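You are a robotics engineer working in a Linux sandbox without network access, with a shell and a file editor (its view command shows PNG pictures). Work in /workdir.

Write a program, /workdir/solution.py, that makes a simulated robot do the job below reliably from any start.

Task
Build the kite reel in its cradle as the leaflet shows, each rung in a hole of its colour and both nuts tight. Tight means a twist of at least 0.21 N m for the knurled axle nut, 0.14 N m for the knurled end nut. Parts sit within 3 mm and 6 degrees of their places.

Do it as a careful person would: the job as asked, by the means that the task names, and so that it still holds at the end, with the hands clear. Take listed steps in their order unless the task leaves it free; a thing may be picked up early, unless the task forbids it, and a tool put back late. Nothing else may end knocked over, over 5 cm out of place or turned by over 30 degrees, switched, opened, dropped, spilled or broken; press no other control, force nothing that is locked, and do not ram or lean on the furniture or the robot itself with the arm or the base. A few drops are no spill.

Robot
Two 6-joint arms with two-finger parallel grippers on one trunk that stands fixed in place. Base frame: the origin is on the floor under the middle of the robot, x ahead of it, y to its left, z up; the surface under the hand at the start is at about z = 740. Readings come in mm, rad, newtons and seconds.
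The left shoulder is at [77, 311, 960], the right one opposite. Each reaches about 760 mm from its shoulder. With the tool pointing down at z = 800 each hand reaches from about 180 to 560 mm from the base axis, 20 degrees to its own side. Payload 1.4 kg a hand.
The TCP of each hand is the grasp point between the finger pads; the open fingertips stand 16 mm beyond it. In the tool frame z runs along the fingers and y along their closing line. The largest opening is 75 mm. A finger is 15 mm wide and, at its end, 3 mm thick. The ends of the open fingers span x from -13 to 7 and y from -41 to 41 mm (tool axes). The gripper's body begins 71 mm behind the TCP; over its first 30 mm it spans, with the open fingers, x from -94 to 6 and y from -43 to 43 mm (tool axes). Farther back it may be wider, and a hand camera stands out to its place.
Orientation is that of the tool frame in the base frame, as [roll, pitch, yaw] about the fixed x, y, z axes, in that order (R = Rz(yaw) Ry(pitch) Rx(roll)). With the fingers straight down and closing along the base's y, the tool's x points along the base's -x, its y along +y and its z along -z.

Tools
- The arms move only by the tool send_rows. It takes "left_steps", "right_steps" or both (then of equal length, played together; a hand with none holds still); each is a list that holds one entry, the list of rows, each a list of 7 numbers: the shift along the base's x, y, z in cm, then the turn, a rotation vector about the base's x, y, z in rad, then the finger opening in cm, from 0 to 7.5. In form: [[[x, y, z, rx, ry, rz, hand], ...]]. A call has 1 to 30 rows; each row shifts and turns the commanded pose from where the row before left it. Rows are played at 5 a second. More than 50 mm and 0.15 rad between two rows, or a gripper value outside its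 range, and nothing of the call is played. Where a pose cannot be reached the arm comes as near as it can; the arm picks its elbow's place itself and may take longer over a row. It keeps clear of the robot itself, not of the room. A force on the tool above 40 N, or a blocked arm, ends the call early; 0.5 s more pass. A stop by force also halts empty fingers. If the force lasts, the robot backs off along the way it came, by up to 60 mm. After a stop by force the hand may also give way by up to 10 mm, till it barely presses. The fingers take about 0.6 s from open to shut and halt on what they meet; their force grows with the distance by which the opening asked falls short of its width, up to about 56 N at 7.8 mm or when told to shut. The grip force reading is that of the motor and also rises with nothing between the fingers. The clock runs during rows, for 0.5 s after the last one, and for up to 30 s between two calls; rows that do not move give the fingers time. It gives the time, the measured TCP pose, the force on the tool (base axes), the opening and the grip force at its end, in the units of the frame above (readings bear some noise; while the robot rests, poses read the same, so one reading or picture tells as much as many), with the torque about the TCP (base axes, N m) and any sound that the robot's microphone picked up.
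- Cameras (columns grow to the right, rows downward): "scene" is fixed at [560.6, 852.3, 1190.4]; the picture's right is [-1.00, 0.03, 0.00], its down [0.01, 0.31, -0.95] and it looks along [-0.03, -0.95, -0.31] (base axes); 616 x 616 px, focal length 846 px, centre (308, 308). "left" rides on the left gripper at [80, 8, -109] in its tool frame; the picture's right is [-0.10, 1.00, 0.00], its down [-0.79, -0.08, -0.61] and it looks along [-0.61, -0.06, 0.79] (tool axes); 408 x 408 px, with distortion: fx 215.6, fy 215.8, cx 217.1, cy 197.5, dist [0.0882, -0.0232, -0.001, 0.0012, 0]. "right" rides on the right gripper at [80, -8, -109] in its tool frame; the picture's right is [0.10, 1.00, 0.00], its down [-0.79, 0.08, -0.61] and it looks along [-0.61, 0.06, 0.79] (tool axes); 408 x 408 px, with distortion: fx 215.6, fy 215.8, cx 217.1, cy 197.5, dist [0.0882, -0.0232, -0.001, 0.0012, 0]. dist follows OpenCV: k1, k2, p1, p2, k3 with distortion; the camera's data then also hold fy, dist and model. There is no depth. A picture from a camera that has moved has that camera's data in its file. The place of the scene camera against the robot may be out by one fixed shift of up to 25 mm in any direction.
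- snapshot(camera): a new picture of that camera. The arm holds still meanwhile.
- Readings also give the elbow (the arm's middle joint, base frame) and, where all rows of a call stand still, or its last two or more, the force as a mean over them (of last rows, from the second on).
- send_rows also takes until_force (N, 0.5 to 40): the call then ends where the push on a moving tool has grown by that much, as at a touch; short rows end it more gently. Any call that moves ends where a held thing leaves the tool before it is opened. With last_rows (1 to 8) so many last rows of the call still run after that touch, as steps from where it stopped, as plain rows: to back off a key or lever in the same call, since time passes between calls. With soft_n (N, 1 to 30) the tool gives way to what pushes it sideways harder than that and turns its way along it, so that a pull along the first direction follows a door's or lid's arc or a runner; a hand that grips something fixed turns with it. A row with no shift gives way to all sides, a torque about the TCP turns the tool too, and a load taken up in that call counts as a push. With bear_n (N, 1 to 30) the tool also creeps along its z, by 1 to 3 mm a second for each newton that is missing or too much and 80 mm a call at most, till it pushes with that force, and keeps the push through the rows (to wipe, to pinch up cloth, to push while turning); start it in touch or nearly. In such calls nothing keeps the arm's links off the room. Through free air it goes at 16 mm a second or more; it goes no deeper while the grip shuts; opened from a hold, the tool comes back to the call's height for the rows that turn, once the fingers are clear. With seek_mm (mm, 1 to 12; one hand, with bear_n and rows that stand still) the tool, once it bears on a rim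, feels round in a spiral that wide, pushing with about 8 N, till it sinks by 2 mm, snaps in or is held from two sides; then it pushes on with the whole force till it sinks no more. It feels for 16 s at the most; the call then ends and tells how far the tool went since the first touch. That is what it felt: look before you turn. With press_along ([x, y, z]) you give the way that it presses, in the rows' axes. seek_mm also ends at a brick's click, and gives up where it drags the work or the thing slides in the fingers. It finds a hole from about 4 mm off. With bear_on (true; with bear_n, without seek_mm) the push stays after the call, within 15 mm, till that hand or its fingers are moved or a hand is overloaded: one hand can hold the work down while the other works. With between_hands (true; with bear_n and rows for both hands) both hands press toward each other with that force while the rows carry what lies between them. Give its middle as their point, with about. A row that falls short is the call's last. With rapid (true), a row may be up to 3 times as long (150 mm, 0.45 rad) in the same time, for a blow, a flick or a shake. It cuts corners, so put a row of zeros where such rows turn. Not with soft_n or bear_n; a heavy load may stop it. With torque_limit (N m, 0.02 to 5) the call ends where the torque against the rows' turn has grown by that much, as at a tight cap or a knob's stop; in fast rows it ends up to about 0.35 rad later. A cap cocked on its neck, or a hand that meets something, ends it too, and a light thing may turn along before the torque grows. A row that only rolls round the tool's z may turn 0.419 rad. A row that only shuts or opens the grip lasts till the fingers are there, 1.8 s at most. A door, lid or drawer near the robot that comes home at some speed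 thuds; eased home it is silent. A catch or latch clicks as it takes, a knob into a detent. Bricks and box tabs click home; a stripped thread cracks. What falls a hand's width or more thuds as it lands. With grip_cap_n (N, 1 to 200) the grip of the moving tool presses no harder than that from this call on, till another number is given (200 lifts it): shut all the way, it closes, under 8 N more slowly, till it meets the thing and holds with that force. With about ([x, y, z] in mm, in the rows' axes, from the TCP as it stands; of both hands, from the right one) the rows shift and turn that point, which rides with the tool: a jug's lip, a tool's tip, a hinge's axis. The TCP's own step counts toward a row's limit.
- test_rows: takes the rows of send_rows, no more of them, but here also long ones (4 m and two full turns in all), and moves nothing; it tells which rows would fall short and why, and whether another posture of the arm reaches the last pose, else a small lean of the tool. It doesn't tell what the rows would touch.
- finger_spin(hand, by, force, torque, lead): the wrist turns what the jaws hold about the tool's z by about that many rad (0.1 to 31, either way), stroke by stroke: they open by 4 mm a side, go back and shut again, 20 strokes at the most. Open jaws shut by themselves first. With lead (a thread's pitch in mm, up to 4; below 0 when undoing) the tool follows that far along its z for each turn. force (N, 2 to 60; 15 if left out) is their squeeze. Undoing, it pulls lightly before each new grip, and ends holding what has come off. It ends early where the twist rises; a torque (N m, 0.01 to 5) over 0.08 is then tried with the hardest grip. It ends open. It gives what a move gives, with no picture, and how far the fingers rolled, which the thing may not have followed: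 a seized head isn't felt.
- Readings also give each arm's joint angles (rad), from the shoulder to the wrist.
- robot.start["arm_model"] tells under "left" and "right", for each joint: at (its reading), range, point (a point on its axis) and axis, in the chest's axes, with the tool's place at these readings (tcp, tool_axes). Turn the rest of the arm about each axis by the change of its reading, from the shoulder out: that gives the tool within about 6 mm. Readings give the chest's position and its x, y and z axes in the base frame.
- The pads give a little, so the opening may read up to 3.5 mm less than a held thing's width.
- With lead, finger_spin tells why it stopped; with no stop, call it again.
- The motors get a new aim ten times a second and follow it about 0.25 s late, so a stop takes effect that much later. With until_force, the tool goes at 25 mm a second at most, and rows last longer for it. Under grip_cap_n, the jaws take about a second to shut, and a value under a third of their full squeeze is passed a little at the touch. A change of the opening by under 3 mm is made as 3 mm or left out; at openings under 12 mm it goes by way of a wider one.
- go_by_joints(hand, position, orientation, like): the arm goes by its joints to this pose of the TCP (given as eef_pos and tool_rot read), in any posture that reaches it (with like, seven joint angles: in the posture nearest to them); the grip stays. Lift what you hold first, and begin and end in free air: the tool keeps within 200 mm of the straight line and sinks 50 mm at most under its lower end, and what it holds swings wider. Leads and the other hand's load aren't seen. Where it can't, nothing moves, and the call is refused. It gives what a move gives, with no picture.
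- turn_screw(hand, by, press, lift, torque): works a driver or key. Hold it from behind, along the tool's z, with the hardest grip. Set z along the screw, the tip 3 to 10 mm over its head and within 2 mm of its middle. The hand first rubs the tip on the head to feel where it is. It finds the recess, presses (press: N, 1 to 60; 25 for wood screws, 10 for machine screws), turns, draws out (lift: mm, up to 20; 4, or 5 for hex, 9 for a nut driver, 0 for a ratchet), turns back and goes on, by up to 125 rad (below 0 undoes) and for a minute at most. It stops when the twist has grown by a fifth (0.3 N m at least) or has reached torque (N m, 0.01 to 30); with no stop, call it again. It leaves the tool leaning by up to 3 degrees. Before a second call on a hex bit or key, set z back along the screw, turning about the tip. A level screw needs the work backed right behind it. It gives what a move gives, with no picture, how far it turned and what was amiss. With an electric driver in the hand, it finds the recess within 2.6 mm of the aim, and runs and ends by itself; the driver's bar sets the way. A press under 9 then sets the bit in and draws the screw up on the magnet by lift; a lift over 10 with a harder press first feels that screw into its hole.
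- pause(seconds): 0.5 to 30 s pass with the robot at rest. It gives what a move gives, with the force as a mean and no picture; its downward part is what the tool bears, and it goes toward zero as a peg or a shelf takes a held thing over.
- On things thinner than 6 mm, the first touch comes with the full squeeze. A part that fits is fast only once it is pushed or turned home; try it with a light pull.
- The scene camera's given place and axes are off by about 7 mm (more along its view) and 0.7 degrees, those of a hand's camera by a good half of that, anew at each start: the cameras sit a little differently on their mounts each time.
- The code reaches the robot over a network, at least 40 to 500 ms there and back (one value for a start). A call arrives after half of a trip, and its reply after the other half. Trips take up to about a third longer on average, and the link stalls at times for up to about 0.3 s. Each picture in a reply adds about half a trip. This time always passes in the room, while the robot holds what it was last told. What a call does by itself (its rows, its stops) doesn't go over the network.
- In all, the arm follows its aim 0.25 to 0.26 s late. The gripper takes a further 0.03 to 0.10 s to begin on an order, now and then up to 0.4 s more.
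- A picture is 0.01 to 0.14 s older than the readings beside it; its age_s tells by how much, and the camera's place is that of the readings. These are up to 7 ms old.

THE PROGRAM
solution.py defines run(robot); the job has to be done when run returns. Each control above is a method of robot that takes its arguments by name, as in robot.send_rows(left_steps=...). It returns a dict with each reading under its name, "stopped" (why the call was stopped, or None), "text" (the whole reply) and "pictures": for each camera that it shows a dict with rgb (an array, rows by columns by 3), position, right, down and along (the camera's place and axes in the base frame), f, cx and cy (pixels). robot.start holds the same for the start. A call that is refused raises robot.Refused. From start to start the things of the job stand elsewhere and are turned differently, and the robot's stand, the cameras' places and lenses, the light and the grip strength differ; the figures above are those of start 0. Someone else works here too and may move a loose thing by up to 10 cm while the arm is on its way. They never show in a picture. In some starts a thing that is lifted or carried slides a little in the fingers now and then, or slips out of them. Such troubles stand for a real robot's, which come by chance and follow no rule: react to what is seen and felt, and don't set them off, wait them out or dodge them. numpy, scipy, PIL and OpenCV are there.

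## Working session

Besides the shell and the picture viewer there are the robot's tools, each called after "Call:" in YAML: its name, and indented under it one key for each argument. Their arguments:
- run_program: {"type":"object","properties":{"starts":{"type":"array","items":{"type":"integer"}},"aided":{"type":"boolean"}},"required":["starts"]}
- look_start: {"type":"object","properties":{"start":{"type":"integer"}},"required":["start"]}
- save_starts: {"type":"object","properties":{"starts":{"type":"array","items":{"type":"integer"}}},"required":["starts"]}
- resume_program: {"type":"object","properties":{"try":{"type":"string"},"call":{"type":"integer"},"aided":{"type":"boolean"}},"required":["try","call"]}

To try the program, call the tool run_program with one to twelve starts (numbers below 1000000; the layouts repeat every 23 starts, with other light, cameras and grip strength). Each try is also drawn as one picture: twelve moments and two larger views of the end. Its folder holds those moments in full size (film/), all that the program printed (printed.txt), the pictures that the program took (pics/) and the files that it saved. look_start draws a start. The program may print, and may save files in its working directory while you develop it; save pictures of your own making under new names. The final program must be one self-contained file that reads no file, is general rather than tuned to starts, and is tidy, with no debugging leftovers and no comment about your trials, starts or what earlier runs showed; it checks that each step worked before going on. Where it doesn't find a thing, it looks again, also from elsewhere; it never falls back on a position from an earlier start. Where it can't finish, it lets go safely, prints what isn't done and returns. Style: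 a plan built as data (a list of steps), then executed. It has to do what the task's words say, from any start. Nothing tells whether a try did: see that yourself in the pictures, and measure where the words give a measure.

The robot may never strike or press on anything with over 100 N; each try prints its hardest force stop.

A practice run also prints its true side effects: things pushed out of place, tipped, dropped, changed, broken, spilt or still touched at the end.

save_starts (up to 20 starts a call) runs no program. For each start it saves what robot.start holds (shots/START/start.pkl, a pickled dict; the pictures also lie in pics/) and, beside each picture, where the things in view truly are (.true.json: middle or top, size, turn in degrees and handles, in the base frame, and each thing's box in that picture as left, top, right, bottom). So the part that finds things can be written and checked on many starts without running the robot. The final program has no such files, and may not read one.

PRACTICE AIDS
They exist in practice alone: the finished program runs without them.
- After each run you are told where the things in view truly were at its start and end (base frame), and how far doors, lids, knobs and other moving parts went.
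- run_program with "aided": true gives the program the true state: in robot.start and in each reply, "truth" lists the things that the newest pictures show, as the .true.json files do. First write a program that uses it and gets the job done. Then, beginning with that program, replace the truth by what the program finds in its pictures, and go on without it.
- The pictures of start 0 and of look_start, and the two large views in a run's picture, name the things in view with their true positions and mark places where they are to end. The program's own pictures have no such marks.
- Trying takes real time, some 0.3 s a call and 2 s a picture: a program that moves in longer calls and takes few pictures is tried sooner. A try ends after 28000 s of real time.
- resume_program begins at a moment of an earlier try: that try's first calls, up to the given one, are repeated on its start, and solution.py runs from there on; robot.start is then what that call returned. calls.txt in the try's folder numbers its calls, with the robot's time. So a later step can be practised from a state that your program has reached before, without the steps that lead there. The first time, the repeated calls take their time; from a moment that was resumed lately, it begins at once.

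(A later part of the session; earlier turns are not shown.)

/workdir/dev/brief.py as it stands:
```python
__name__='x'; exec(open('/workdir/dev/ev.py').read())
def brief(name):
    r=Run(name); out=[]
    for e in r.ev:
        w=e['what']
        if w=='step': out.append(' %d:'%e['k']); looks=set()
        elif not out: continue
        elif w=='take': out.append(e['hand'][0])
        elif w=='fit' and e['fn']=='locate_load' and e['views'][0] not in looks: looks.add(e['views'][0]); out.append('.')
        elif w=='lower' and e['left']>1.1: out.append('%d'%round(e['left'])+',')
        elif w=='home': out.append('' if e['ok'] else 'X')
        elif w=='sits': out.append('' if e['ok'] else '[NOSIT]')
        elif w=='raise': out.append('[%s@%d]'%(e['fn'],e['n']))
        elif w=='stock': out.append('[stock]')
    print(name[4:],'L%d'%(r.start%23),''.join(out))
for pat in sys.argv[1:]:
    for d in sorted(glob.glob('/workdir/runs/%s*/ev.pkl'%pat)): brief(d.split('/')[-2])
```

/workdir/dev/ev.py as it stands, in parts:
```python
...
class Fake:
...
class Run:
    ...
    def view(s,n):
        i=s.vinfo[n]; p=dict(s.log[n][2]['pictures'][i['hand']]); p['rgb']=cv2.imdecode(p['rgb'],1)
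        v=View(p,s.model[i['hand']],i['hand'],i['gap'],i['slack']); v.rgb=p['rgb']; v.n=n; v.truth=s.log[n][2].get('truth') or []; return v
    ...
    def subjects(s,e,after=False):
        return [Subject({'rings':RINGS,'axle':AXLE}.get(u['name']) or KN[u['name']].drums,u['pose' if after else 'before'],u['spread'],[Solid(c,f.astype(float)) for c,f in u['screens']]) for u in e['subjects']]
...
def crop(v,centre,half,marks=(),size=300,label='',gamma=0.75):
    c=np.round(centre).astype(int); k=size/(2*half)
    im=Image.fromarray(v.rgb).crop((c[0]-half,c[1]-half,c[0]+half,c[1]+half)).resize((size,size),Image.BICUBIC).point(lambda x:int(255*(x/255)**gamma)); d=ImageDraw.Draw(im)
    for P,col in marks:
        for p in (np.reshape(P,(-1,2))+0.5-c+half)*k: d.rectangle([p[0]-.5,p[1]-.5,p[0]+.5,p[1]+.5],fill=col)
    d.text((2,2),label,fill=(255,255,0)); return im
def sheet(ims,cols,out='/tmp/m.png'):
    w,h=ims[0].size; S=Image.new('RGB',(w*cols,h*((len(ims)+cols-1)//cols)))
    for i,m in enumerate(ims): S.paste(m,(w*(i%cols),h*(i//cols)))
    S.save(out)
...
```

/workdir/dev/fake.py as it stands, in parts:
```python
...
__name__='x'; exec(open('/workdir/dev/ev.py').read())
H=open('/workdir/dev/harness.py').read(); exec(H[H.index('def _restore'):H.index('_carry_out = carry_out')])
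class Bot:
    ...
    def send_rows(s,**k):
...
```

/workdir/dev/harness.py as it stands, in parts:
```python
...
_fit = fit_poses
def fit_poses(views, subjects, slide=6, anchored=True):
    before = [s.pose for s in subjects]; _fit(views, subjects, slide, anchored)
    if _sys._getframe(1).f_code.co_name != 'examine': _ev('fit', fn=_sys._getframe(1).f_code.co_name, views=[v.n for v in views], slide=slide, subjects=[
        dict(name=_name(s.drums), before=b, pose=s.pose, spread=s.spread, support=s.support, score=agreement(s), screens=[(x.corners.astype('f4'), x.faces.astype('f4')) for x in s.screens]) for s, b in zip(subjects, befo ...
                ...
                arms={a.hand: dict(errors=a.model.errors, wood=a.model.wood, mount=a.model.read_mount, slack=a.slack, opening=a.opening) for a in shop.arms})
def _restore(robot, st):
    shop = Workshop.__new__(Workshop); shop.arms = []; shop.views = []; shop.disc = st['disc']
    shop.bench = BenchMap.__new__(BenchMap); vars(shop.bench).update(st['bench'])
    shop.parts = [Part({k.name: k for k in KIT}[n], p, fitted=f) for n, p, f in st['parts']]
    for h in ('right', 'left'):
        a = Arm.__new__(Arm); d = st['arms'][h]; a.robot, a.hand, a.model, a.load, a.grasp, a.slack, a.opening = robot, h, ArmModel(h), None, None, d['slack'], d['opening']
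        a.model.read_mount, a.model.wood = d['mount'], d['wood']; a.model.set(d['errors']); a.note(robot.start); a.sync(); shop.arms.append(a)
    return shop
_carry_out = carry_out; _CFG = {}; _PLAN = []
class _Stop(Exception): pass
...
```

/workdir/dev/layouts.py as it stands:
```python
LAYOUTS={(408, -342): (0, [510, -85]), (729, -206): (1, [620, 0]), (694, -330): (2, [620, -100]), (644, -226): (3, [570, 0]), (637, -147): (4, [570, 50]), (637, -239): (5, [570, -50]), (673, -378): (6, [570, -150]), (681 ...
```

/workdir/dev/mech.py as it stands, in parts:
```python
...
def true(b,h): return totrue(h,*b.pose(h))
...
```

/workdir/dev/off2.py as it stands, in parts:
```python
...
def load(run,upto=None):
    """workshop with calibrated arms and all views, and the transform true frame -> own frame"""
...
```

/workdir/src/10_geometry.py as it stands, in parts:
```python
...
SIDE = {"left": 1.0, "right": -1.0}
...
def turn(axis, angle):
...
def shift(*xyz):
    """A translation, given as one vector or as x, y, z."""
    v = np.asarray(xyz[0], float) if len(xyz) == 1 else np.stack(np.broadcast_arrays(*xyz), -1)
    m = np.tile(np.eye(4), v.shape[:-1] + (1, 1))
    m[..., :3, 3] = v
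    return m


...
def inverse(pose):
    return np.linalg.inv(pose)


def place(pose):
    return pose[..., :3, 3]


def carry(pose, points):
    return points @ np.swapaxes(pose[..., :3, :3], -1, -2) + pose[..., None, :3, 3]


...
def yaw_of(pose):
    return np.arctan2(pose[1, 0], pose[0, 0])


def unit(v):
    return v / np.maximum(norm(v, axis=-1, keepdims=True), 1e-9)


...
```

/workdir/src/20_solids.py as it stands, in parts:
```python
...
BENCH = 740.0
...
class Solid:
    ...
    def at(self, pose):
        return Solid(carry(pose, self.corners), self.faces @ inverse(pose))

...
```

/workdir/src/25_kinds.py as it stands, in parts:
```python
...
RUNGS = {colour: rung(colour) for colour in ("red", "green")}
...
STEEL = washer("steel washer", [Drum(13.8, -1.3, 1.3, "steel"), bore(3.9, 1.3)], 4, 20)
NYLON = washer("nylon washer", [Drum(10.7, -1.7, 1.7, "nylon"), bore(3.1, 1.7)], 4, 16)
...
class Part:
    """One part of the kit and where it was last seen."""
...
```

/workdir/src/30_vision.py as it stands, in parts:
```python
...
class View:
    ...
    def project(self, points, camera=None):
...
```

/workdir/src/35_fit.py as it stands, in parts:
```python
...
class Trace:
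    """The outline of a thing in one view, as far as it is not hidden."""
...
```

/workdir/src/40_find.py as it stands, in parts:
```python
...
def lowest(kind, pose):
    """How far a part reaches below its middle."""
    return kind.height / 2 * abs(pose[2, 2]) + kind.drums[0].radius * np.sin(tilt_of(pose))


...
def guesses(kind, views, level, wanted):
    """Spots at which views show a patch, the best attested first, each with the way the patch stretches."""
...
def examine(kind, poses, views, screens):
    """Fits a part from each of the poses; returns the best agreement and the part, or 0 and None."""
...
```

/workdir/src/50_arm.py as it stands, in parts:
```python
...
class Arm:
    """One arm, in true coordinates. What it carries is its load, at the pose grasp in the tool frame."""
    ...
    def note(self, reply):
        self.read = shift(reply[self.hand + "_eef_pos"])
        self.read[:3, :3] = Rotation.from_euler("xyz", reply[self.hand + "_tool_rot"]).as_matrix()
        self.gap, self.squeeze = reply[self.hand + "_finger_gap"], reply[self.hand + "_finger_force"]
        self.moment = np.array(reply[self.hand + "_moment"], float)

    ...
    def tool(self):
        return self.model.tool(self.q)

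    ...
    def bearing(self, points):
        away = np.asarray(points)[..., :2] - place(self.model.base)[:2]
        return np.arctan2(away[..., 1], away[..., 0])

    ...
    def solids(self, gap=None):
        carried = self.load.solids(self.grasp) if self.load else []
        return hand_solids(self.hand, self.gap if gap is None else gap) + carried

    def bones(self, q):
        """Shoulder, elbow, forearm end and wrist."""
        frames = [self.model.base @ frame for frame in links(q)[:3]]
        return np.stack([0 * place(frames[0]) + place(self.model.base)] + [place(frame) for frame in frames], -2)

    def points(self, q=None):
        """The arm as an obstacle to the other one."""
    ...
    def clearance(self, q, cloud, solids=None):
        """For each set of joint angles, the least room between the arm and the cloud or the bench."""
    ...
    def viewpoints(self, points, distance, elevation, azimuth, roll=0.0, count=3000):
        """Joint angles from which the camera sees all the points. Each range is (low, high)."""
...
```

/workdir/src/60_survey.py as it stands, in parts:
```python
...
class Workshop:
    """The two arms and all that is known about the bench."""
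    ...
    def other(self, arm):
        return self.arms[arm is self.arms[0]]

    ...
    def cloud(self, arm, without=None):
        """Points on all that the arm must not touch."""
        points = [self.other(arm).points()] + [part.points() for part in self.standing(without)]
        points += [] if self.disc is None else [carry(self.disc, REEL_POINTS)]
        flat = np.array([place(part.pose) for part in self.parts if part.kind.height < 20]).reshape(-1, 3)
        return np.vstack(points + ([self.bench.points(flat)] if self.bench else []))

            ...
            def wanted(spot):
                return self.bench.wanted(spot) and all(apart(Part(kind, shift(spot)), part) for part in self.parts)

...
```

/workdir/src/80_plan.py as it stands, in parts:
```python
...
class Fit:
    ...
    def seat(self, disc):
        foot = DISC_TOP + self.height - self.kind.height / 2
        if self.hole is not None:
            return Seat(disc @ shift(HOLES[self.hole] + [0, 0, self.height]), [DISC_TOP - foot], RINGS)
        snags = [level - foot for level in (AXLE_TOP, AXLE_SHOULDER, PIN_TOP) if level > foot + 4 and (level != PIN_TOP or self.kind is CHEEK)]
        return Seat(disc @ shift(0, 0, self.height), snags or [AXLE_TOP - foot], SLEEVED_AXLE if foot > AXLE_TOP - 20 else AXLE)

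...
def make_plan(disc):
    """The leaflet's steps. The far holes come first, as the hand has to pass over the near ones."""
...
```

View /tmp/m.png

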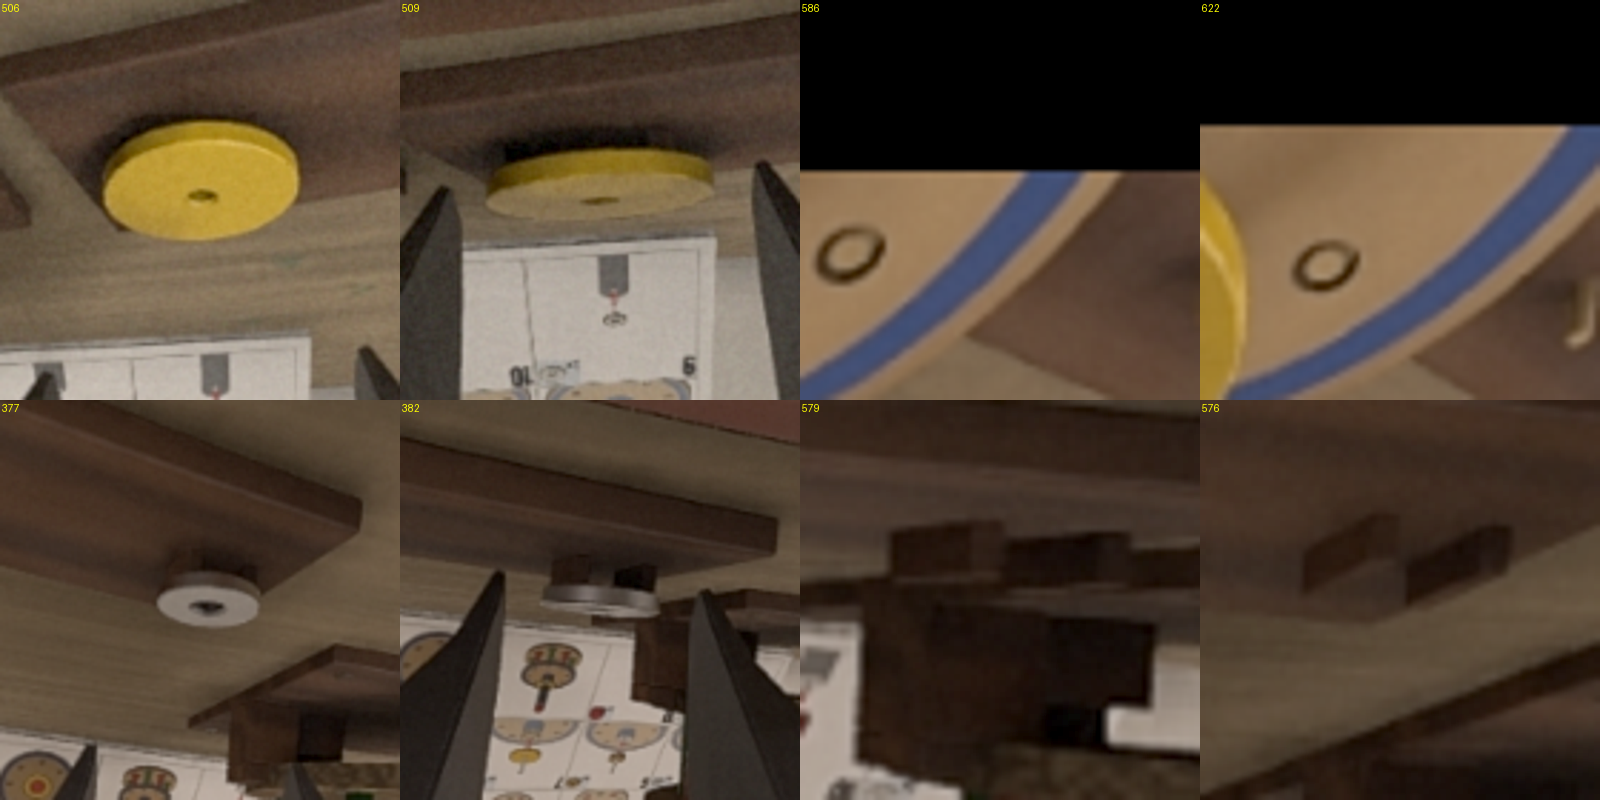

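```bash
cd /workdir; ls runs/024_start56 runs/024_start47; tail -12 runs/024_start56/calls.txt | cut -c1-260; tail -3 runs/024_start47/calls.txt | cut -c1-200; sed -n 138,145p runs/024_start49/calls.txt | cut -c1-300; python dev/brief.py 024
```

```text
runs/024_start47:
pics
printed.txt
solution.py

runs/024_start56:
calls.txt
film
film.png
pics
printed.txt
solution.py
85 189.0 s send_rows
86 190.3 s send_rows
87 191.4 s send_rows
88 193.1 s send_rows
89 194.6 s send_rows
90 196.1 s send_rows
91 197.7 s send_rows
92 199.3 s send_rows
93 200.6 s send_rows
94 203.4 s send_rows
95 204.5 s send_rows
96 205.7 s send_rows
138 309.8 s snapshot
139 311.9 s send_rows
140 314.1 s send_rows
141 318.2 s send_rows
142 319.6 s send_rows
143 326.6 s send_rows
144 333.6 s send_rows
145 337.7 s send_rows
start39 L16  0:l. 1:r.5,. 2:r.5,. 3:l... 4:l.. 5:l.. 6:l.4,. 7:l.. 8:l.5,. 9:r.36,31,16,8,3, 10:r. 11:r. 12: 13:l..84,3, 14:r. 15:r..12,11,11,X..13,12,13,X.12,13,13,X..13,12,12,X..13,13,13,X..13,14,13,X.12,13,13,X[put@668][set_down@669][set_down@669]
start41 L18  0:l..181,188,193,X...99,86,50,18,2, 1:r.. 2:r.. 3:l.10,. 4:r.. 5:r.. 6:r.. 7:r..4,. 8:r.. 9:r[watch@381][put@381][set_down@381][set_down@381]
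start44 L21  0:r.86,51,2, 1:r.5,. 2:l.. 3:r.. 4:r.. 5:r.. 6:r.. 7:[take@286][stock]r.. 8:r.4,. 9:r[watch@383][put@383][set_down@383][set_down@383]
start46 L0  0:l.80, 1:r.. 2:l.3,. 3:r.4,. 4:r.4,. 5:r.. 6:r.. 7:l.. 8:l.. 9:r. 10:[take@384][stock][take@443][stock][stock][take@557][stock]
start49 L3  0:l. 1:l..5,. 2:r.[put@150][set_down@151][set_down@151]
start51 L5  0:l.85,18,2, 1:r.. 2:l.. 3:r.4,. 4:r.. 5:r.. 6:r.4,. 7:l.3,. 8:r... 9:r. 10:r.9, 11:r.3,1, 12: 13:l.88,87, 14:l.. 15:r.. 16:r.. 17:
start53 L7  0:l.84, 1:l..[put@120][set_down@121][set_down@121]
start58 L12  0:r.176,85, 1:l..5,. 2:r.. 3:l.. 4:r.4,. 5:l.. 6:r.. 7:l... 8:l.. 9:r..35, 10:r.. 11:r.. 12: 13:l.86,87,86,X.86, 14:l.81,2, 15:r..12, 16:r... 17:
start59 L13  0:l.. 1:r.. 2:r.5,. 3:l... 4:r.4,. 5:l.4,. 6:r.5,. 7:l.4,. 8:l.4,. 9:r..35,8,3, 10:r. 11:r.2, 12: 13:l. 14:l.. 15:r.. 16:[take@609][stock]r..4,4,4,.X.4,. 17:
start61 L15  0:r.. 1:r.. 2:r.5,. 3:l.. 4:r.. 5:l.. 6:r.. 7:l.. 8:l.. 9:r.... 10:l.52,19,8,3, 11:r.3, 12: 13:l. 14:l.2, 15:r.. 16:r... 17:tail: cannot open 'runs/024_start47/calls.txt' for reading: No such file or directory
```

```bash
cd /workdir; cat > /tmp/c.py <<'E'
__name__='x'; exec(open('/workdir/dev/ev.py').read())
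r=Run('024_start49')
for n in range(138,144):
    name,kw,rep=r.log[n]
    if name!='send_rows': print(n,name); continue
    h=[k for k in kw if 'steps' in k][0]; rows=np.array(kw[h][0])
    print(n,h,len(rows),rows[:,:3].sum(0)*10,rep['clock'],rep['right_eef_pos'],rep['left_eef_pos'],rep['stopped'],[k for k in rep if 'left' not in k and 'right' not in k])
    print('   ',np.round(rep['right_joint angles'],2),rep['right_elbow'],np.round(rep['left_joint angles'],2),rep['left_elbow'])
print(np.array(r.log[141][1]['right_steps'][0]).round(2).tolist())
E
python /tmp/c.py
```

```text
138 snapshot
139 right_steps 1 [0. 0. 0.] 311.9 [478.7, 199.0, 809.5] [295.4, 298.4, 1029.7] None ['stopped', 'clock', 'chest position', 'chest axes', 'truth', 'pictures']
    [1.  1.2 0.  0.8 0.2 2.3 0.5] [200.9, -71.0, 1048.1] [ 0.  -0.2  0.   1.8  1.2  1.6  0. ] [18.0, 299.9, 1216.9]
140 right_steps 5 [-0.1 -0.1 32. ] 314.1 [478.7, 198.0, 837.8] [295.4, 298.4, 1029.7] None ['stopped', 'clock', 'chest position', 'chest axes', 'truth', 'pictures']
    [1.  1.2 0.  0.8 0.3 2.3 0.5] [200.0, -74.9, 1059.1] [ 0.  -0.2  0.   1.8  1.2  1.6  0. ] [18.0, 299.9, 1216.9]
141 right_steps 30 [ 128.2 -233.4   31.6] 318.2 [436.9, 200.9, 903.8] [295.3, 298.4, 1029.7] None ['stopped', 'clock', 'chest position', 'chest axes', 'truth', 'pictures']
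    [1.1 1.  0.  0.9 0.4 2.3 0.5] [173.8, -85.0, 1100.0] [ 0.  -0.2  0.   1.8  1.2  1.6  0. ] [18.0, 299.9, 1216.9]
142 right_steps 2 [0. 0. 0.] 319.6 [436.9, 200.9, 903.6] [295.3, 298.4, 1029.7] None ['stopped', 'clock', 'chest position', 'chest axes', 'truth', 'pictures']
    [1.1 1.  0.  0.9 0.4 2.3 0.5] [173.8, -85.0, 1100.0] [ 0.  -0.2  0.   1.8  1.2  1.6  0. ] [18.0, 299.9, 1216.9]
143 right_steps 30 [ 71.  -97.9 -17.6] 326.6 [507.4, 103.6, 886.2] [295.3, 298.4, 1029.7] None ['stopped', 'clock', 'chest position', 'chest axes', 'truth', 'pictures']
    [ 0.8  0.7  0.   1.5 -0.1  1.9  0.1] [196.0, -156.0, 1155.0] [ 0.  -0.2  0.   1.8  1.2  1.6  0. ] [18.0, 299.9, 1216.9]
[[-0.41, 0.11, 0.6, 0.0, 0.0, 0.0, 0.0], [-0.9, 0.14, 1.49, 0.0, 0.0, -0.0, 0.0], [-1.2, 0.09, 1.92, 0.0, 0.0, 0.0, 0.0], [-1.23, -0.01, 1.9, 0.0, 0.0, 0.0, 0.0], [-0.96, -0.08, 1.44, 0.0, -0.0, 0.0, 0.0], [-0.39, -0.05, 0.57, 0.0, -0.0, 0.0, 0.0], [0.46, -0.4, -0.08, -0.0, 0.01, 0.0, 0.0], [0.81, -0.82, -0.22, -0.01, 0.02, 0.02, 0.0], [1.18, -1.32, -0.32, -0.01, 0.03, 0.03, 0.0], [1.38, -1.8, -0.37, -0.01, 0.03, 0.05, 0.0], [1.41, -2.23, -0.38, -0.01, 0.03, 0.06, 0.0], [1.28, -2.59, -0.35, -0.0, 0.02, 0.07, 0.0], [1.02, -2.84, -0.3, 0.0, 0.01, 0.07, 0.0], [0.68, -2.95, -0.23, 0.01, 0.0, 0.08, 0.0], [0.31, -2.92, -0.15, 0.01, -0.01, 0.08, 0.0], [-0.04, -2.74, -0.08, 0.01, -0.02, 0.07, 0.0], [-0.32, -2.42, -0.03, 0.01, -0.03, 0.06, 0.0], [-0.48, -2.01, 0.01, 0.01, -0.03, 0.05, 0.0], [-0.5, -1.51, 0.03, 0.01, -0.03, 0.04, 0.0], [-0.38, -0.95, 0.03, 0.01, -0.02, 0.03, 0.0], [-0.15, -0.33, 0.01, 0.0, -0.01, 0.01, 0.0], [0.43, 0.17, -0.01, 0.0, -0.0, 0.0, 0.0], [1.15, 0.44, -0.06, 0.0, -0.0, 0.0, 0.0], [1.63, 0.62, -0.15, 0.0, -0.0, -0.0, 0.0], [1.86, 0.71, -0.27, 0.0, -0.0, -0.0, 0.0], [1.88, 0.71, -0.39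, 0.0, -0.0, 0.0, 0.0], [1.7, 0.65, -0.47, 0.0, -0.0, -0.0, 0.0], [1.36, 0.52, -0.46, 0.0, -0.0, 0.0, 0.0], [0.9, 0.34, -0.36, 0.0, -0.0, -0.0, 0.0], [0.33, 0.12, -0.14, 0.0, -0.0, 0.0, 0.0]]
```

```bash
cd /workdir; cat > /tmp/c.py <<'E'
__name__='x'; exec(open('/workdir/dev/ev.py').read())
r=Run('024_start49')
for n in range(138,152):
    name,kw,rep=r.log[n]
    if name!='send_rows': print(n,name,[(t['centre'],t['tilt']) for t in rep['truth'] if 'rung' in t['name'] and t['centre'][2]>790]); continue
    print(n,rep['clock'],rep['right_eef_pos'],rep['right_finger_gap'],rep['right_finger_force'],rep['right_force'],rep['stopped'],len(rep['truth'] or []),list(rep['pictures']),{k:v for k,v in kw.items() if 'steps' not in k})
print(r.log[150][2].get('text'))
# all calls that ended far from their aim
for d in sorted(glob.glob('/workdir/runs/02[14]*/ev.pkl')):
    r=Run(d.split('/')[-2]); last={}; out=[]
    for n in sorted(r.log):
        name,kw,rep=r.log[n]
        if 'left_eef_pos' not in rep: continue
        for h in SIDE:
            p=np.array(rep[h+'_eef_pos'])
            if h+'_steps' in kw and h in last and not rep['stopped']:
                e=norm(last[h]+np.array(kw[h+'_steps'][0])[:,:3].sum(0)*10-p)
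                if e>22: out.append((n,round(e),rep[h+'_finger_gap']))
            last[h]=p
    print(r.name,out)
E
python /tmp/c.py; cat runs/024_start49/printed.txt
```

```text
138 snapshot [([623.0, 0.0, 817.0], 0)]
139 311.9 [478.7, 199.0, 809.5] 12.4 40.2 [2.1, 5.0, -0.1] None 16 [] {'grip_cap_n': 42}
140 314.1 [478.7, 198.0, 837.8] 12.4 39.3 [0.3, 0.3, -1.2] None 16 [] {}
141 318.2 [436.9, 200.9, 903.8] 12.4 39.6 [2.2, 3.3, 0.4] None 16 [] {}
142 319.6 [436.9, 200.9, 903.6] 12.4 39.8 [0.9, 2.9, -0.2] None 16 [] {}
143 326.6 [507.4, 103.6, 886.2] 12.4 40.1 [1.2, 2.4, -0.2] None 16 [] {}
144 333.6 [566.6, 24.0, 874.4] 12.4 39.7 [-10.6, 3.4, 3.2] None 16 [] {}
145 337.7 [567.0, 15.2, 873.9] 12.4 39.0 [-25.1, 12.3, 7.9] None 16 [] {}
146 339.6 [568.3, 15.5, 874.6] 12.4 39.4 [-21.8, 14.9, 6.4] None 16 [] {}
147 344.5 [571.0, 15.0, 875.6] 12.4 39.8 [-20.8, 14.5, 4.9] None 16 [] {}
148 snapshot [([626.0, -1.0, 819.0], 6), ([560.0, 23.0, 856.0], 5)]
149 snapshot [([626.0, 0.0, 820.0], 6), ([561.0, 24.0, 856.0], 5)]
150 348.8 [561.9, 20.4, 877.4] 12.4 39.7 [-3.8, 1.2, 2.5] stopped in row 4 (right hand): the force on the tool passed its limit at 40 N (the readings are from after the stop); the commanded pose is now the measured one 16 [] {}
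151 353.5 [565.7, 20.0, 877.5] 12.7 40.1 [-3.6, 3.6, 1.1] None 16 [] {}
clock: 348.8
left_eef_pos: [625.9, 40.9, 888.3]
left_tool_rot: [-2.977, 0.998, 2.323]
left_force: [0.1, 0.7, 0.2]
left_moment: [0.0, 0.02, 0.02]
left_finger_gap: 0.0
left_finger_force: 20.2
left_joint angles: [0.3, 0.916, 0.0, 1.133, 0.22, 0.984, -0.328]
left_elbow: [279.0, 232.1, 1121.1]
right_eef_pos: [561.9, 20.4, 877.4]
right_tool_rot: [-2.986, 1.146, -1.681]
right_force: [-3.8, 1.2, 2.5]
right_moment: [-0.07, -0.83, -0.16]
right_finger_gap: 12.4
right_finger_force: 39.7
right_joint angles: [0.394, 0.824, 0.0, 1.443, -0.077, 0.775, -0.541]
right_elbow: [256.9, -217.9, 1139.2]
right joints allow a turn about the tool's z of: [2.618, -1.571]
chest position: [-0.2, 0.0, 960.0]
chest axes: [[1.0, -0.0002, 0.0003], [0.0002, 1.0, 0.0], [-0.0003, 0.0, 1.0]]
stops so far: 1, the hardest at 40 N
stopped in row 4 (right hand): the force on the tool passed its limit at 40 N (the readings are from after the stop); the commanded pose is now the measured one
021_start31 []
021_start35 [(103, 22, 20.9)]
024_start39 [(264, 31, 25.5)]
024_start41 [(340, 24, 25.5)]
024_start44 []
024_start46 [(170, 27, 25.7)]
024_start49 [(141, 293, 12.4), (145, 45, 12.4)]
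024_start51 [(273, 30, 25.7), (302, 30, 25.4)]
024_start53 []
024_start58 []
024_start59 [(252, 30, 25.6), (314, 32, 25.6), (343, 26, 25.6)]
024_start61 []
Trying again to fit the green rung in hole 5: the right arm was stopped in row 4 (right hand): the force on the tool passed its limit at 40 N (the readings are from after the stop); the commanded pose is now the measured one.
Stopped, as there is no room to set the green rung down. Not done: fit the green rung in hole 5; fit the green rung in hole 7; fit the red rung in hole 4; fit the red rung in hole 0; fit the green rung in hole 3; fit the green rung in hole 1; fit the red rung in hole 2; fit the top cheek; fit the steel washer; fit the axle nut; tighten the axle nut; fit the finger guard; fit the rubber sleeve; fit the nylon washer; fit the end nut; tighten the end nut.
855, in g
    try: r = f(*a, **k)
             ~^^^^^^^^^
  File "solution.py", line 1705, in set_down
    raise Trouble(f"there is no room to set the {kind.name} down")
<run_path>.Trouble: there is no room to set the green rung down

During handling of the above exception, another exception occurred:

Traceback (most recent call last):
  File "solution.py", line 1911, in run
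    _R[0] = rec = _Rec(robot); _run(rec)
                               ~~~~^^^^^
  File "solution.py", line 1826, in run
    stand_down(shop)
    ~~~~~~~~~~^^^^^^
  File "solution.py", line 1795, in stand_down
    set_down(shop, arm)
    ~~~~~~~~^^^^^^^^^^^
  File "solution.py", line 1855, in g
    try: r = f(*a, **k)
             ~^^^^^^^^^
  File "solution.py", line 1705, in set_down
    raise Trouble(f"there is no room to set the {kind.name} down")
<run_path>.Trouble: there is no room to set the green rung down

calls 151 cpu 66 last step 2
```

```bash
cd /workdir; cat > /tmp/c.py <<'E'
__name__='x'; exec(open('/workdir/dev/ev.py').read())
def arms_at(r,n):
    shop=Workshop.__new__(Workshop); A=[]
    for h in SIDE:
        a=Arm.__new__(Arm); a.hand=h; a.model=r.model[h]; a.load=None; a.slack=np.zeros(6); a.note(r.log[n][2]); A.append(a)
    return A
rows=[]
for d in sorted(glob.glob('/workdir/runs/02[14]*/ev.pkl')):
    r=Run(d.split('/')[-2]); best=[]; el=[]
    for n in sorted(r.log):
        name,kw,rep=r.log[n]
        if 'left_eef_pos' not in rep or n<60: continue
        el+= [(rep[h+'_elbow'][1]*SIDE[h],rep[h+'_elbow'][0],rep[h+'_elbow'][2],n) for h in SIDE]
        if n%3==0 or (r.start==49 and n==141):
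            A=arms_at(r,n); c=min(A[0].clearance(A[0].q,A[1].points())[0],A[1].clearance(A[1].q,A[0].points())[0])
            P,Q=A[0].points(),A[1].points(); best.append((round(norm(P[:,None]-Q,axis=-1).min()),n))
            if r.start==49 and n==141: print('at 141',best[-1],c,A[1].bones(A[1].q).round(),A[0].bones(A[0].q).round())
    print(r.name,sorted(best)[:3],[np.round(e).tolist() for e in sorted(el)[:1]])
E
python /tmp/c.py
```

```text
021_start31 [(34, 288), (34, 387), (35, 267)] [[61.0, 209.0, 997.0, 300.0]]
021_start35 [(28, 636), (31, 630), (31, 642)] [[92.0, 205.0, 1083.0, 163.0]]
024_start39 [(24, 513), (25, 501), (25, 510)] [[56.0, 202.0, 994.0, 531.0]]
024_start41 [(21, 102), (22, 93), (22, 96)] [[111.0, 222.0, 1091.0, 261.0]]
024_start44 [(32, 237), (34, 159), (34, 240)] [[114.0, 222.0, 1096.0, 230.0]]
024_start46 [(31, 252), (33, 246), (33, 249)] [[83.0, 214.0, 1055.0, 128.0]]
at 141 (59, 141) 30.0 [[  60. -300.  958.]
 [ 175.  -84. 1097.]
 [ 292.  138. 1074.]
 [ 317.  183. 1021.]] [[  56.  302.  957.]
 [  10.  302. 1212.]
 [ 256.  303. 1271.]
 [ 278.  303. 1200.]]
024_start49 [(40, 147), (42, 123), (43, 120)] [[71.0, 202.0, 1047.0, 137.0]]
024_start51 [(33, 129), (34, 240), (34, 267)] [[102.0, 221.0, 1080.0, 203.0]]
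024_start53 [(35, 87), (36, 84), (38, 90)] [[193.0, 265.0, 1118.0, 114.0]]
024_start58 [(26, 303), (27, 300), (31, 306)] [[94.0, 209.0, 1081.0, 146.0]]
024_start59 [(29, 447), (31, 213), (31, 414)] [[89.0, 246.0, 999.0, 261.0]]
024_start61 [(25, 270), (28, 216), (28, 411)] [[97.0, 242.0, 1037.0, 253.0]]
```

```bash
cd /workdir; cp solution.py /tmp/solution_024.py; cat > solution.py <<'E'
import pickle, numpy as np
def run(robot):
    log=pickle.load(open('/workdir/runs/024_start49/log.pkl','rb'))
    kw=log[141][1]
    t=robot.test_rows(**kw); print({k:v for k,v in t.items() if k!='truth'})
    r=robot.send_rows(**kw); print(r['stopped']); print('\n'.join(l for l in r['text'].split('\n') if not l.startswith(('left_','chest'))))
E
```

```text
(no output)
```

Call:
resume_program:
  try: "024_start49"
  call: 140
  aided: true

```text
start 49: the program ran to its end; ended at 316 s after 2 calls; force stops 0; side effects: cr rung5 is still touched; picture: runs/025_start49/film.png
truly, at the start (base frame, mm): red rung middle [481.0, 275.0, 782.0], turned -88.0 degrees; green rung middle [482.0, 233.0, 782.0], turned -88.0 degrees; red rung middle [485.0, 149.0, 782.0], turned -88.0 degrees; green rung middle [531.0, 193.0, 782.0], turned -88.0 degrees; red rung middle [530.0, 235.0, 782.0], turned -88.0 degrees; green rung middle [483.0, 191.0, 782.0], turned -88.0 degrees; red rung middle [533.0, 151.0, 782.0], turned -88.0 degrees; green rung middle [529.0, 276.0, 782.0], turned -88.0 degrees; top cheek middle [644.0, -226.0, 752.0], turned -108.0 degrees; hub tube middle [579.0, 343.0, 765.0], turned 64.0 degrees; steel washer middle [462.0, -168.0, 757.0], turned -85.0 degrees; finger guard middle [686.0, 147.0, 757.0], turned -97.0 degrees; rubber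 sleeve middle [401.0, 278.0, 775.0], turned 60.0 degrees; nylon washer middle [471.0, -267.0, 757.0], turned -85.0 degrees; knurled axle nut middle [706.0, 36.0, 747.0], turned 2.0 degrees; knurled end nut middle [434.0, -43.0, 749.0], turned 9.0 degrees
truly, at the end (base frame, mm): red rung middle [623.0, 0.0, 817.0], turned -156.0 degrees; green rung middle [482.0, 233.0, 782.0], turned -88.0 degrees; red rung middle [484.0, 149.0, 782.0], turned -88.0 degrees; green rung middle [531.0, 192.0, 782.0], turned -88.0 degrees; red rung middle [530.0, 234.0, 782.0], turned -88.0 degrees; green rung middle [441.0, 196.0, 877.0], turned -90.0 degrees; red rung middle [532.0, 151.0, 782.0], turned -88.0 degrees; green rung middle [529.0, 276.0, 782.0], turned -88.0 degrees; top cheek middle [644.0, -226.0, 752.0], turned -108.0 degrees; hub tube middle [571.0, 1.0, 817.0], turned 25.0 degrees; steel washer middle [462.0, -168.0, 757.0], turned -85.0 degrees; finger guard middle [686.0, 147.0, 757.0], turned -97.0 degrees; rubber sleeve middle [401.0, 278.0, 775.0], turned 60.0 degrees; nylon washer middle [471.0, -267.0, 757.0], turned -85.0 degrees; knurled axle nut middle [706.0, 36.0, 747.0], turned 2.0 degrees; knurled end nut middle [434.0, -43.0, 749.0], turned 9.0 degrees
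{'stopped': None, 'text': 'right hand would fall short: row 5, 6 (row 5: the arm would meet the other arm; short by 12.0 mm and 0.0 rad; another posture of the arm reaches the last pose)', 'right hand would fall short': 'row 5, 6 (row 5: the arm would meet the other arm; short by 12.0 mm and 0.0 rad; another posture of the arm reaches the last pose)', 'pictures': {}}
None
clock: 316.2
right_eef_pos: [436.7, 201.4, 904.2]
right_tool_rot: [-3.054, 1.037, -2.881]
right_force: [2.0, 3.0, -0.6]
right_moment: [0.02, -0.01, 0.0]
right_finger_gap: 12.4
right_finger_force: 39.9
right_joint angles: [1.084, 1.014, 0.0, 0.883, 0.449, 2.33, 0.541]
right_elbow: [174.2, -83.9, 1099.7]
right hand out of reach, approached as far as the arm can: row 5 (row 5: the arm would meet the other arm; short by 11.0 mm and 0.0 rad)
right joints allow a turn about the tool's z of: [1.396, 0.0]
```

```bash
cd /workdir; cat > dev/state.py <<'E'
# restores the workshop of a logged run at a call number, with the load in hand
__name__='x'; _argv=sys.argv if 'sys' in dir() else None
exec(open('/workdir/dev/ev.py').read())
H=open('/workdir/dev/harness.py').read(); exec(H[H.index('def _restore'):H.index('_carry_out = carry_out')])
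def state(name,n):
    r=Run(name); k=max(k for k in r.ck if r.ck[k][0]<=n); m=n
    while 'left_eef_pos' not in r.log[m][2]: m-=1
    shop=_restore(Fake(r.log[m][2]),r.ck[k][1])
    T=[e for e in r.ev if e['what']=='take' and r.ck[k][0]<=e['n']<=n]
    if T:
        e=T[-1]; a=[a for a in shop.arms if a.hand==e['hand']][0]
        a.load=min((p for p in shop.parts if p.kind.name==e['name']),key=lambda p:norm(place(p.pose)-place(e['pose']))); a.grasp=e['grasp']
    return r,shop,make_plan(r.disc)[k]
E
cat > /tmp/c.py <<'E'
import sys; exec(open('/workdir/dev/state.py').read())
ims=[]
for name,n in(('024_start53',120),('024_start39',668),('024_start41',381),('024_start49',150)):
    r,shop,step=state(name,n); M=shop.bench
    a=np.zeros(M.ours.shape+(3,),np.uint8); a[...,1]=np.clip(M.room*4,0,200); a[M.ours>0]=(255,255,255); a[M.theirs>0]=(255,0,0); a[M.cradle]=(0,0,255)
    ims.append(Image.fromarray(a[::-1,::-1]).resize((640,376),0))
    arm=[a for a in shop.arms if a.load][0]; kind=arm.load.kind
    stance = turn(Z, -yaw_of(inverse(arm.grasp)) + np.pi)
    stance = turn(Y, np.pi / 2) @ stance if kind in RUNGS.values() else stance
    grip = stance @ inverse(arm.grasp)
    height = max(lowest(kind, stance), 1.5 - carry(grip, np.vstack([s.corners for s in arm.solids()[:2]]))[:, 2].min())
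    print(name,kind.name,height,M.room.max(),[carry(shift(0,0,height)@grip,s.corners)[:,2].min().round(1) for s in arm.solids()],grip[:3,2])
sheet(ims,2)
E
python /tmp/c.py
```

```text
024_start53 red rung 6.900000000000002 202.3628 [np.float64(1.7), np.float64(1.7), np.float64(29.9), np.float64(64.9), np.float64(154.2), np.float64(125.6), np.float64(0.1), np.float64(3.1), np.float64(3.1)] [-0.5  0.  -0.9]
024_start39 nylon washer 7.324119141678283 211.75195 [np.float64(1.6), np.float64(1.5), np.float64(55.3), np.float64(88.0), np.float64(11.7), np.float64(17.6), np.float64(5.6)] [ 0.8  0.  -0.6]
024_start41 top cheek 11.5 155.02637 [np.float64(15.1), np.float64(14.9), np.float64(63.1), np.float64(94.8), np.float64(13.2), np.float64(19.2), np.float64(9.5), np.float64(-0.0)] [ 0.8  0.  -0.6]
024_start49 green rung 15.602468059138237 167.13797 [np.float64(1.5), np.float64(1.5), np.float64(29.4), np.float64(64.4), np.float64(154.2), np.float64(125.1), np.float64(8.7), np.float64(11.7), np.float64(11.7)] [-0.5 -0.  -0.9]
```

View /tmp/m.png

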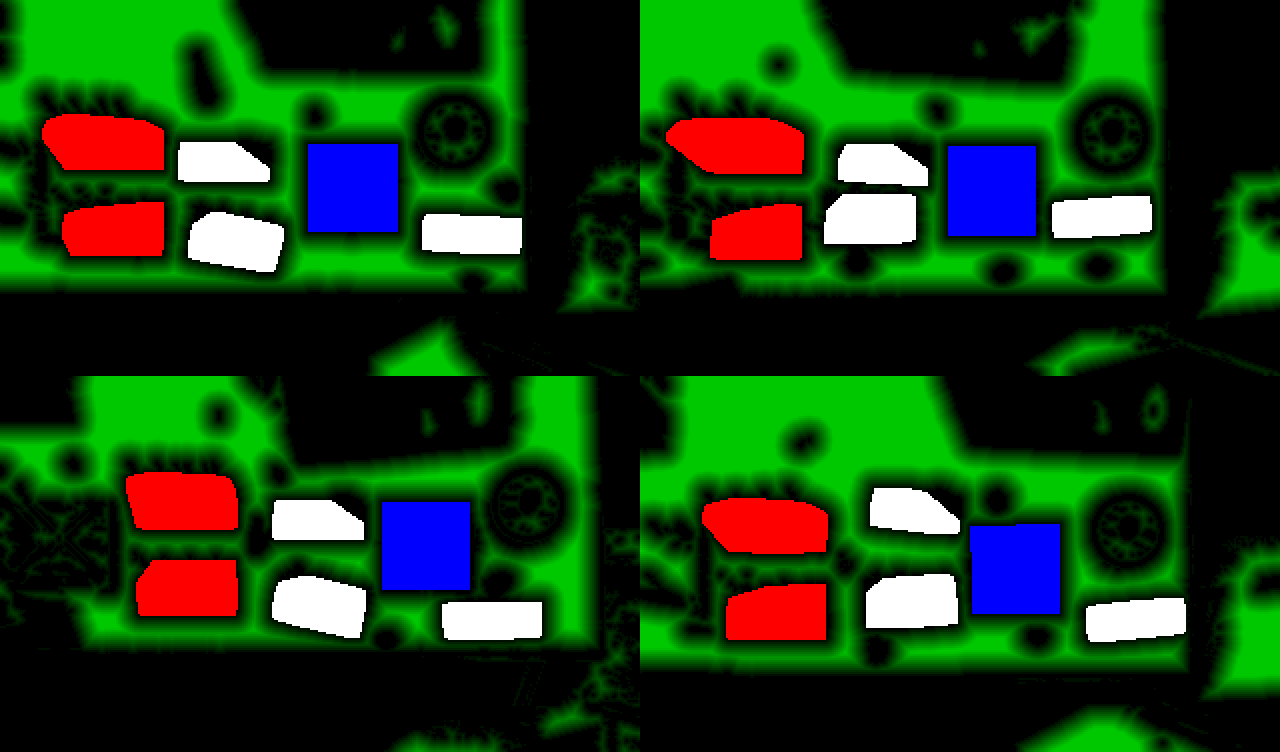

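```bash
cd /workdir; cat > /tmp/c.py <<'E'
import sys; exec(open('/workdir/dev/state.py').read())
for name,n in(('024_start41',381),('024_start44',383)):
    r,shop,step=state(name,n); arm=[a for a in shop.arms if a.load][0]; kind=arm.load.kind; seat=step.seat(shop.disc)
    mark=place(seat.pose)+[0,0,seat.rise-kind.height/2]; watcher=shop.other(arm); middle=(mark+place(arm.tool@arm.grasp))/2
    print(name,arm.hand,mark,np.degrees(arm.q).round(),arm.tool[:3,2])
    for size,dist,el in((75,(160,290),(30,48)),(75,(160,290),(20,48)),(50,(160,330),(20,48)),(50,(160,330),(5,30)),(75,(200,380),(10,48))):
        q = watcher.viewpoints(middle + np.r_[np.eye(3), -np.eye(3)] * size, dist, rad(el), watcher.bearing(mark) + rad([-70, 70]), roll=0.3, count=6000)
        c=watcher.clearance(q,shop.cloud(watcher)) if len(q) else np.zeros(0); 
        eyes=place(watcher.model.tool(q)@watcher.model.mount)[c>27]
        print(size,dist,el,len(q),(c>27).sum(),(c>15).sum(),np.degrees(np.arcsin(unit(eyes-mark)[:,2])).max() if len(eyes) else 0)
E
python /tmp/c.py
```

```text
024_start41 right [609.7 -94.6 973.7] [23. 31. 60. 19. 10.  7.] [ 0.8  0.2 -0.6]
75 (160, 290) (30, 48) 0 0 0 0
75 (160, 290) (20, 48) 11 3 5 24.317693779336054
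50 (160, 330) (20, 48) 33 22 27 28.753393060307598
50 (160, 330) (5, 30) 423 207 262 28.04321738823313
75 (200, 380) (10, 48) 138 91 103 28.554795216142374
024_start44 right [ 559.  -100.6  973.7] [ 18.  19.  78.  14. -13.  -9.] [ 0.7  0.5 -0.6]
75 (160, 290) (30, 48) 0 0 0 0
75 (160, 290) (20, 48) 30 21 26 29.86587544701416
50 (160, 330) (20, 48) 136 93 111 32.19609745590275
50 (160, 330) (5, 30) 668 459 543 31.167841007083492
75 (200, 380) (10, 48) 209 183 190 32.24505317486746
```

```bash
cd /workdir; cat > /tmp/c.py <<'E'
import sys; exec(open('/workdir/dev/state.py').read())
ims=[]
for d in sorted(glob.glob('/workdir/runs/02[14]*/ev.pkl')):
    r=Run(d.split('/')[-2])
    E=[e for e in r.ev if e['what']=='fit' and e['subjects'][0]['name']=='steel washer']
    got=0
    for fn,cnt in(('recheck',2),('locate_load',1)):
        for e in [e for e in E if e['fn']==fn][:cnt]:
            S=r.subjects(e,True)
            for k,n in enumerate(e['views'][:1 if fn=='recheck' else 2]):
                v=r.view(n); u=S[0]; px=v.project(carry(u.pose,Trace(v,u.drums,u.pose,u.screens).points))
                ims.append(crop(v,v.project(place(u.pose)),36,[(px,(255,0,255))],200,'%s %d %.2f'%(r.name[9:],n,e['subjects'][0]['support'][k,1]))); got+=1
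    while len(ims)%4: ims.append(Image.new('RGB',(200,200)))
sheet(ims,8)
E
python /tmp/c.py
```

```text
(no output)
```

View /tmp/m.png

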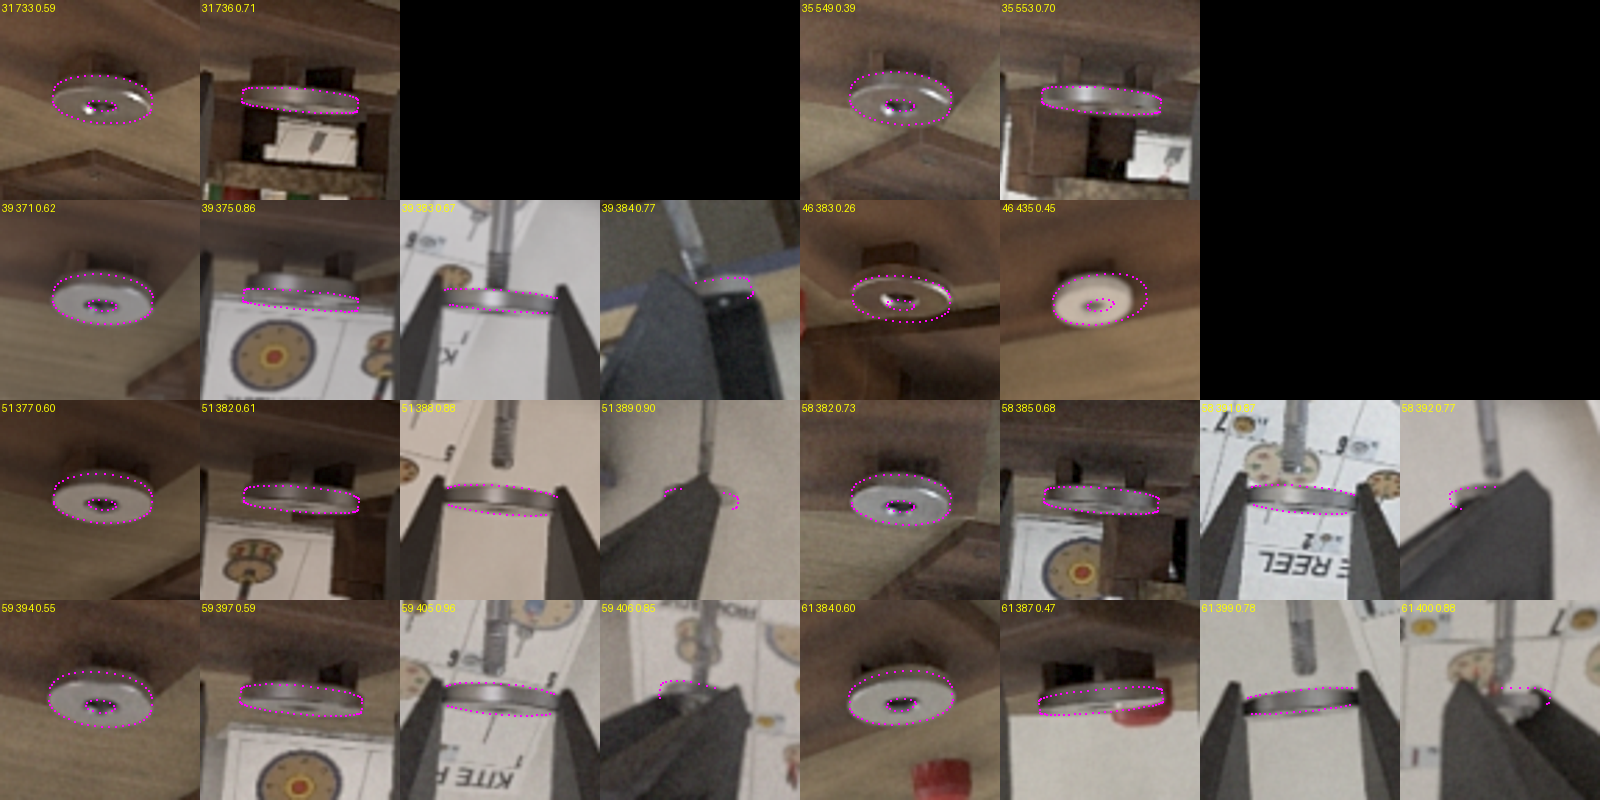

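```bash
cd /workdir; cat >> dev/state.py <<'E'
def surveys(name):
    """yields (run, shop with the survey's views and fitted parts, event) for each take_stock of a run"""
    r=Run(name); prev=0
    for e in r.ev:
        if e['what'] in('raise','step'): prev=e['n']
        if e['what']=='stock':
            ks=[k for k in r.ck if r.ck[k][0]<=e['n0']]; k=max(ks) if ks else 0; m=e['n']
            while 'left_eef_pos' not in r.log[m][2]: m-=1
            shop=_restore(Fake(r.log[m][2]),r.ck[k][1])
            for a in shop.arms: a.model=r.model[a.hand]
            shop.views=[r.view(n) for n in r.vinfo if prev<n<=e['n0']]
            shop.parts=[Part(KN[n],p,f) for n,p,f in e['parts']]
            yield r,shop,e
def true_start(r):
    T={}
    for c in ['scene','left','right']:
        for t in json.load(open(f'/workdir/shots/{r.start%23}/pics/000_{c}.true.json'))['things']: T[(t['name'],tuple(t['centre']))]=dict(t,name=TN.get(t['name'],t['name']),at=carry(r.G,np.array([t['centre']],float))[0])
    return list(T.values())
ALL=[d.split('/')[-2] for d in sorted(glob.glob('/workdir/runs/02[14]*/ev.pkl'))]
E
cat > /tmp/c.py <<'E'
import sys; exec(open('/workdir/dev/state.py').read())
for name in ALL:
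    for r,shop,e in surveys(name):
        T={t['name']:t['at'] for t in true_start(r)}; out=[]
        if any(p.fitted and p.kind is STEEL for p in shop.parts): continue
        others=[p for p in shop.parts if p.kind not in(STEEL,NYLON)]; scr=[s for p in others for s in p.solids()]
        for k in(STEEL,NYLON):
            G=list(islice(guesses(k,shop.views,BENCH+17,lambda s:shop.bench.wanted(s)),12))
            for at in('steel washer','nylon washer'):
                sc,p=examine(k,[shift(T[at])],shop.views,scr)
                gi=[i for i,(s,_) in enumerate(G) if norm(s-T[at])<10]
                out.append('%s@%s %.2f g%s'%(k.name[:2],at[:2],sc,gi[:1]))
        print(name[4:],e['n'],len(shop.views),' | '.join(out),[(p.kind.name[:2],round(norm(place(p.pose)-T[p.kind.name]))) for p in shop.parts if p.kind in(STEEL,NYLON)],flush=True)
E
time python /tmp/c.py
```

```text
start31 67 29 st@st 0.89 g[1] | st@ny 0.51 g[0] | ny@st 0.49 g[1] | ny@ny 0.92 g[0] [('ny', 2), ('st', 2)]
start35 62 28 st@st 0.84 g[1] | st@ny 0.44 g[0] | ny@st 0.49 g[1] | ny@ny 0.89 g[0] [('ny', 1), ('st', 2)]
start39 67 29 st@st 0.74 g[0] | st@ny 0.45 g[1] | ny@st 0.45 g[0] | ny@ny 0.85 g[1] [('ny', 1), ('st', 1)]
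start41 67 29 st@st 0.86 g[1] | st@ny 0.48 g[0] | ny@st 0.48 g[1] | ny@ny 0.90 g[0] [('ny', 1), ('st', 2)]
start44 65 29 st@st 0.91 g[1] | st@ny 0.49 g[0] | ny@st 0.58 g[1] | ny@ny 0.89 g[0] [('ny', 1), ('st', 1)]
start44 314 12 st@st 0.91 g[0] | st@ny 0.56 g[1] | ny@st 0.49 g[0] | ny@ny 0.89 g[1] [('ny', 0), ('st', 1)]
start46 70 31 st@st 0.87 g[1] | st@ny 0.48 g[0] | ny@st 0.39 g[1] | ny@ny 0.92 g[0] [('ny', 2), ('st', 1)]
start46 432 12 st@st 0.86 g[0] | st@ny 0.46 g[] | ny@st 0.41 g[0] | ny@ny 0.71 g[] [('ny', 100), ('st', 101)]
start46 507 12 st@st 0.86 g[0] | st@ny 0.48 g[] | ny@st 0.41 g[0] | ny@ny 0.71 g[] [('ny', 101), ('st', 96)]
start46 553 40 st@st 0.85 g[0] | st@ny 0.41 g[1] | ny@st 0.41 g[0] | ny@ny 0.89 g[1] [('st', 3), ('ny', 4)]
start46 643 12 st@st 0.85 g[0] | st@ny 0.37 g[] | ny@st 0.42 g[0] | ny@ny 0.71 g[] [('ny', 101)]
start49 65 29 st@st 0.85 g[1] | st@ny 0.46 g[0] | ny@st 0.49 g[0] | ny@ny 0.80 g[1] [('ny', 1), ('st', 0)]
start51 66 29 st@st 0.87 g[1] | st@ny 0.52 g[0] | ny@st 0.52 g[1] | ny@ny 0.91 g[0] [('ny', 1), ('st', 0)]
start53 66 29 st@st 0.84 g[1] | st@ny 0.49 g[0] | ny@st 0.43 g[1] | ny@ny 0.91 g[0] [('ny', 1), ('st', 1)]
start58 67 30 st@st 0.83 g[1] | st@ny 0.44 g[0] | ny@st 0.43 g[1] | ny@ny 0.86 g[0] [('ny', 2), ('st', 1)]
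start59 65 29 st@st 0.88 g[0] | st@ny 0.54 g[1] | ny@st 0.59 g[0] | ny@ny 0.90 g[1] [('ny', 2), ('st', 2)]
start61 68 31 st@st 0.84 g[1] | st@ny 0.49 g[0] | ny@st 0.54 g[1] | ny@ny 0.87 g[0] [('ny', 3), ('st', 2)]
real	0m26.480s
user	0m25.575s
sys	0m0.665s
```

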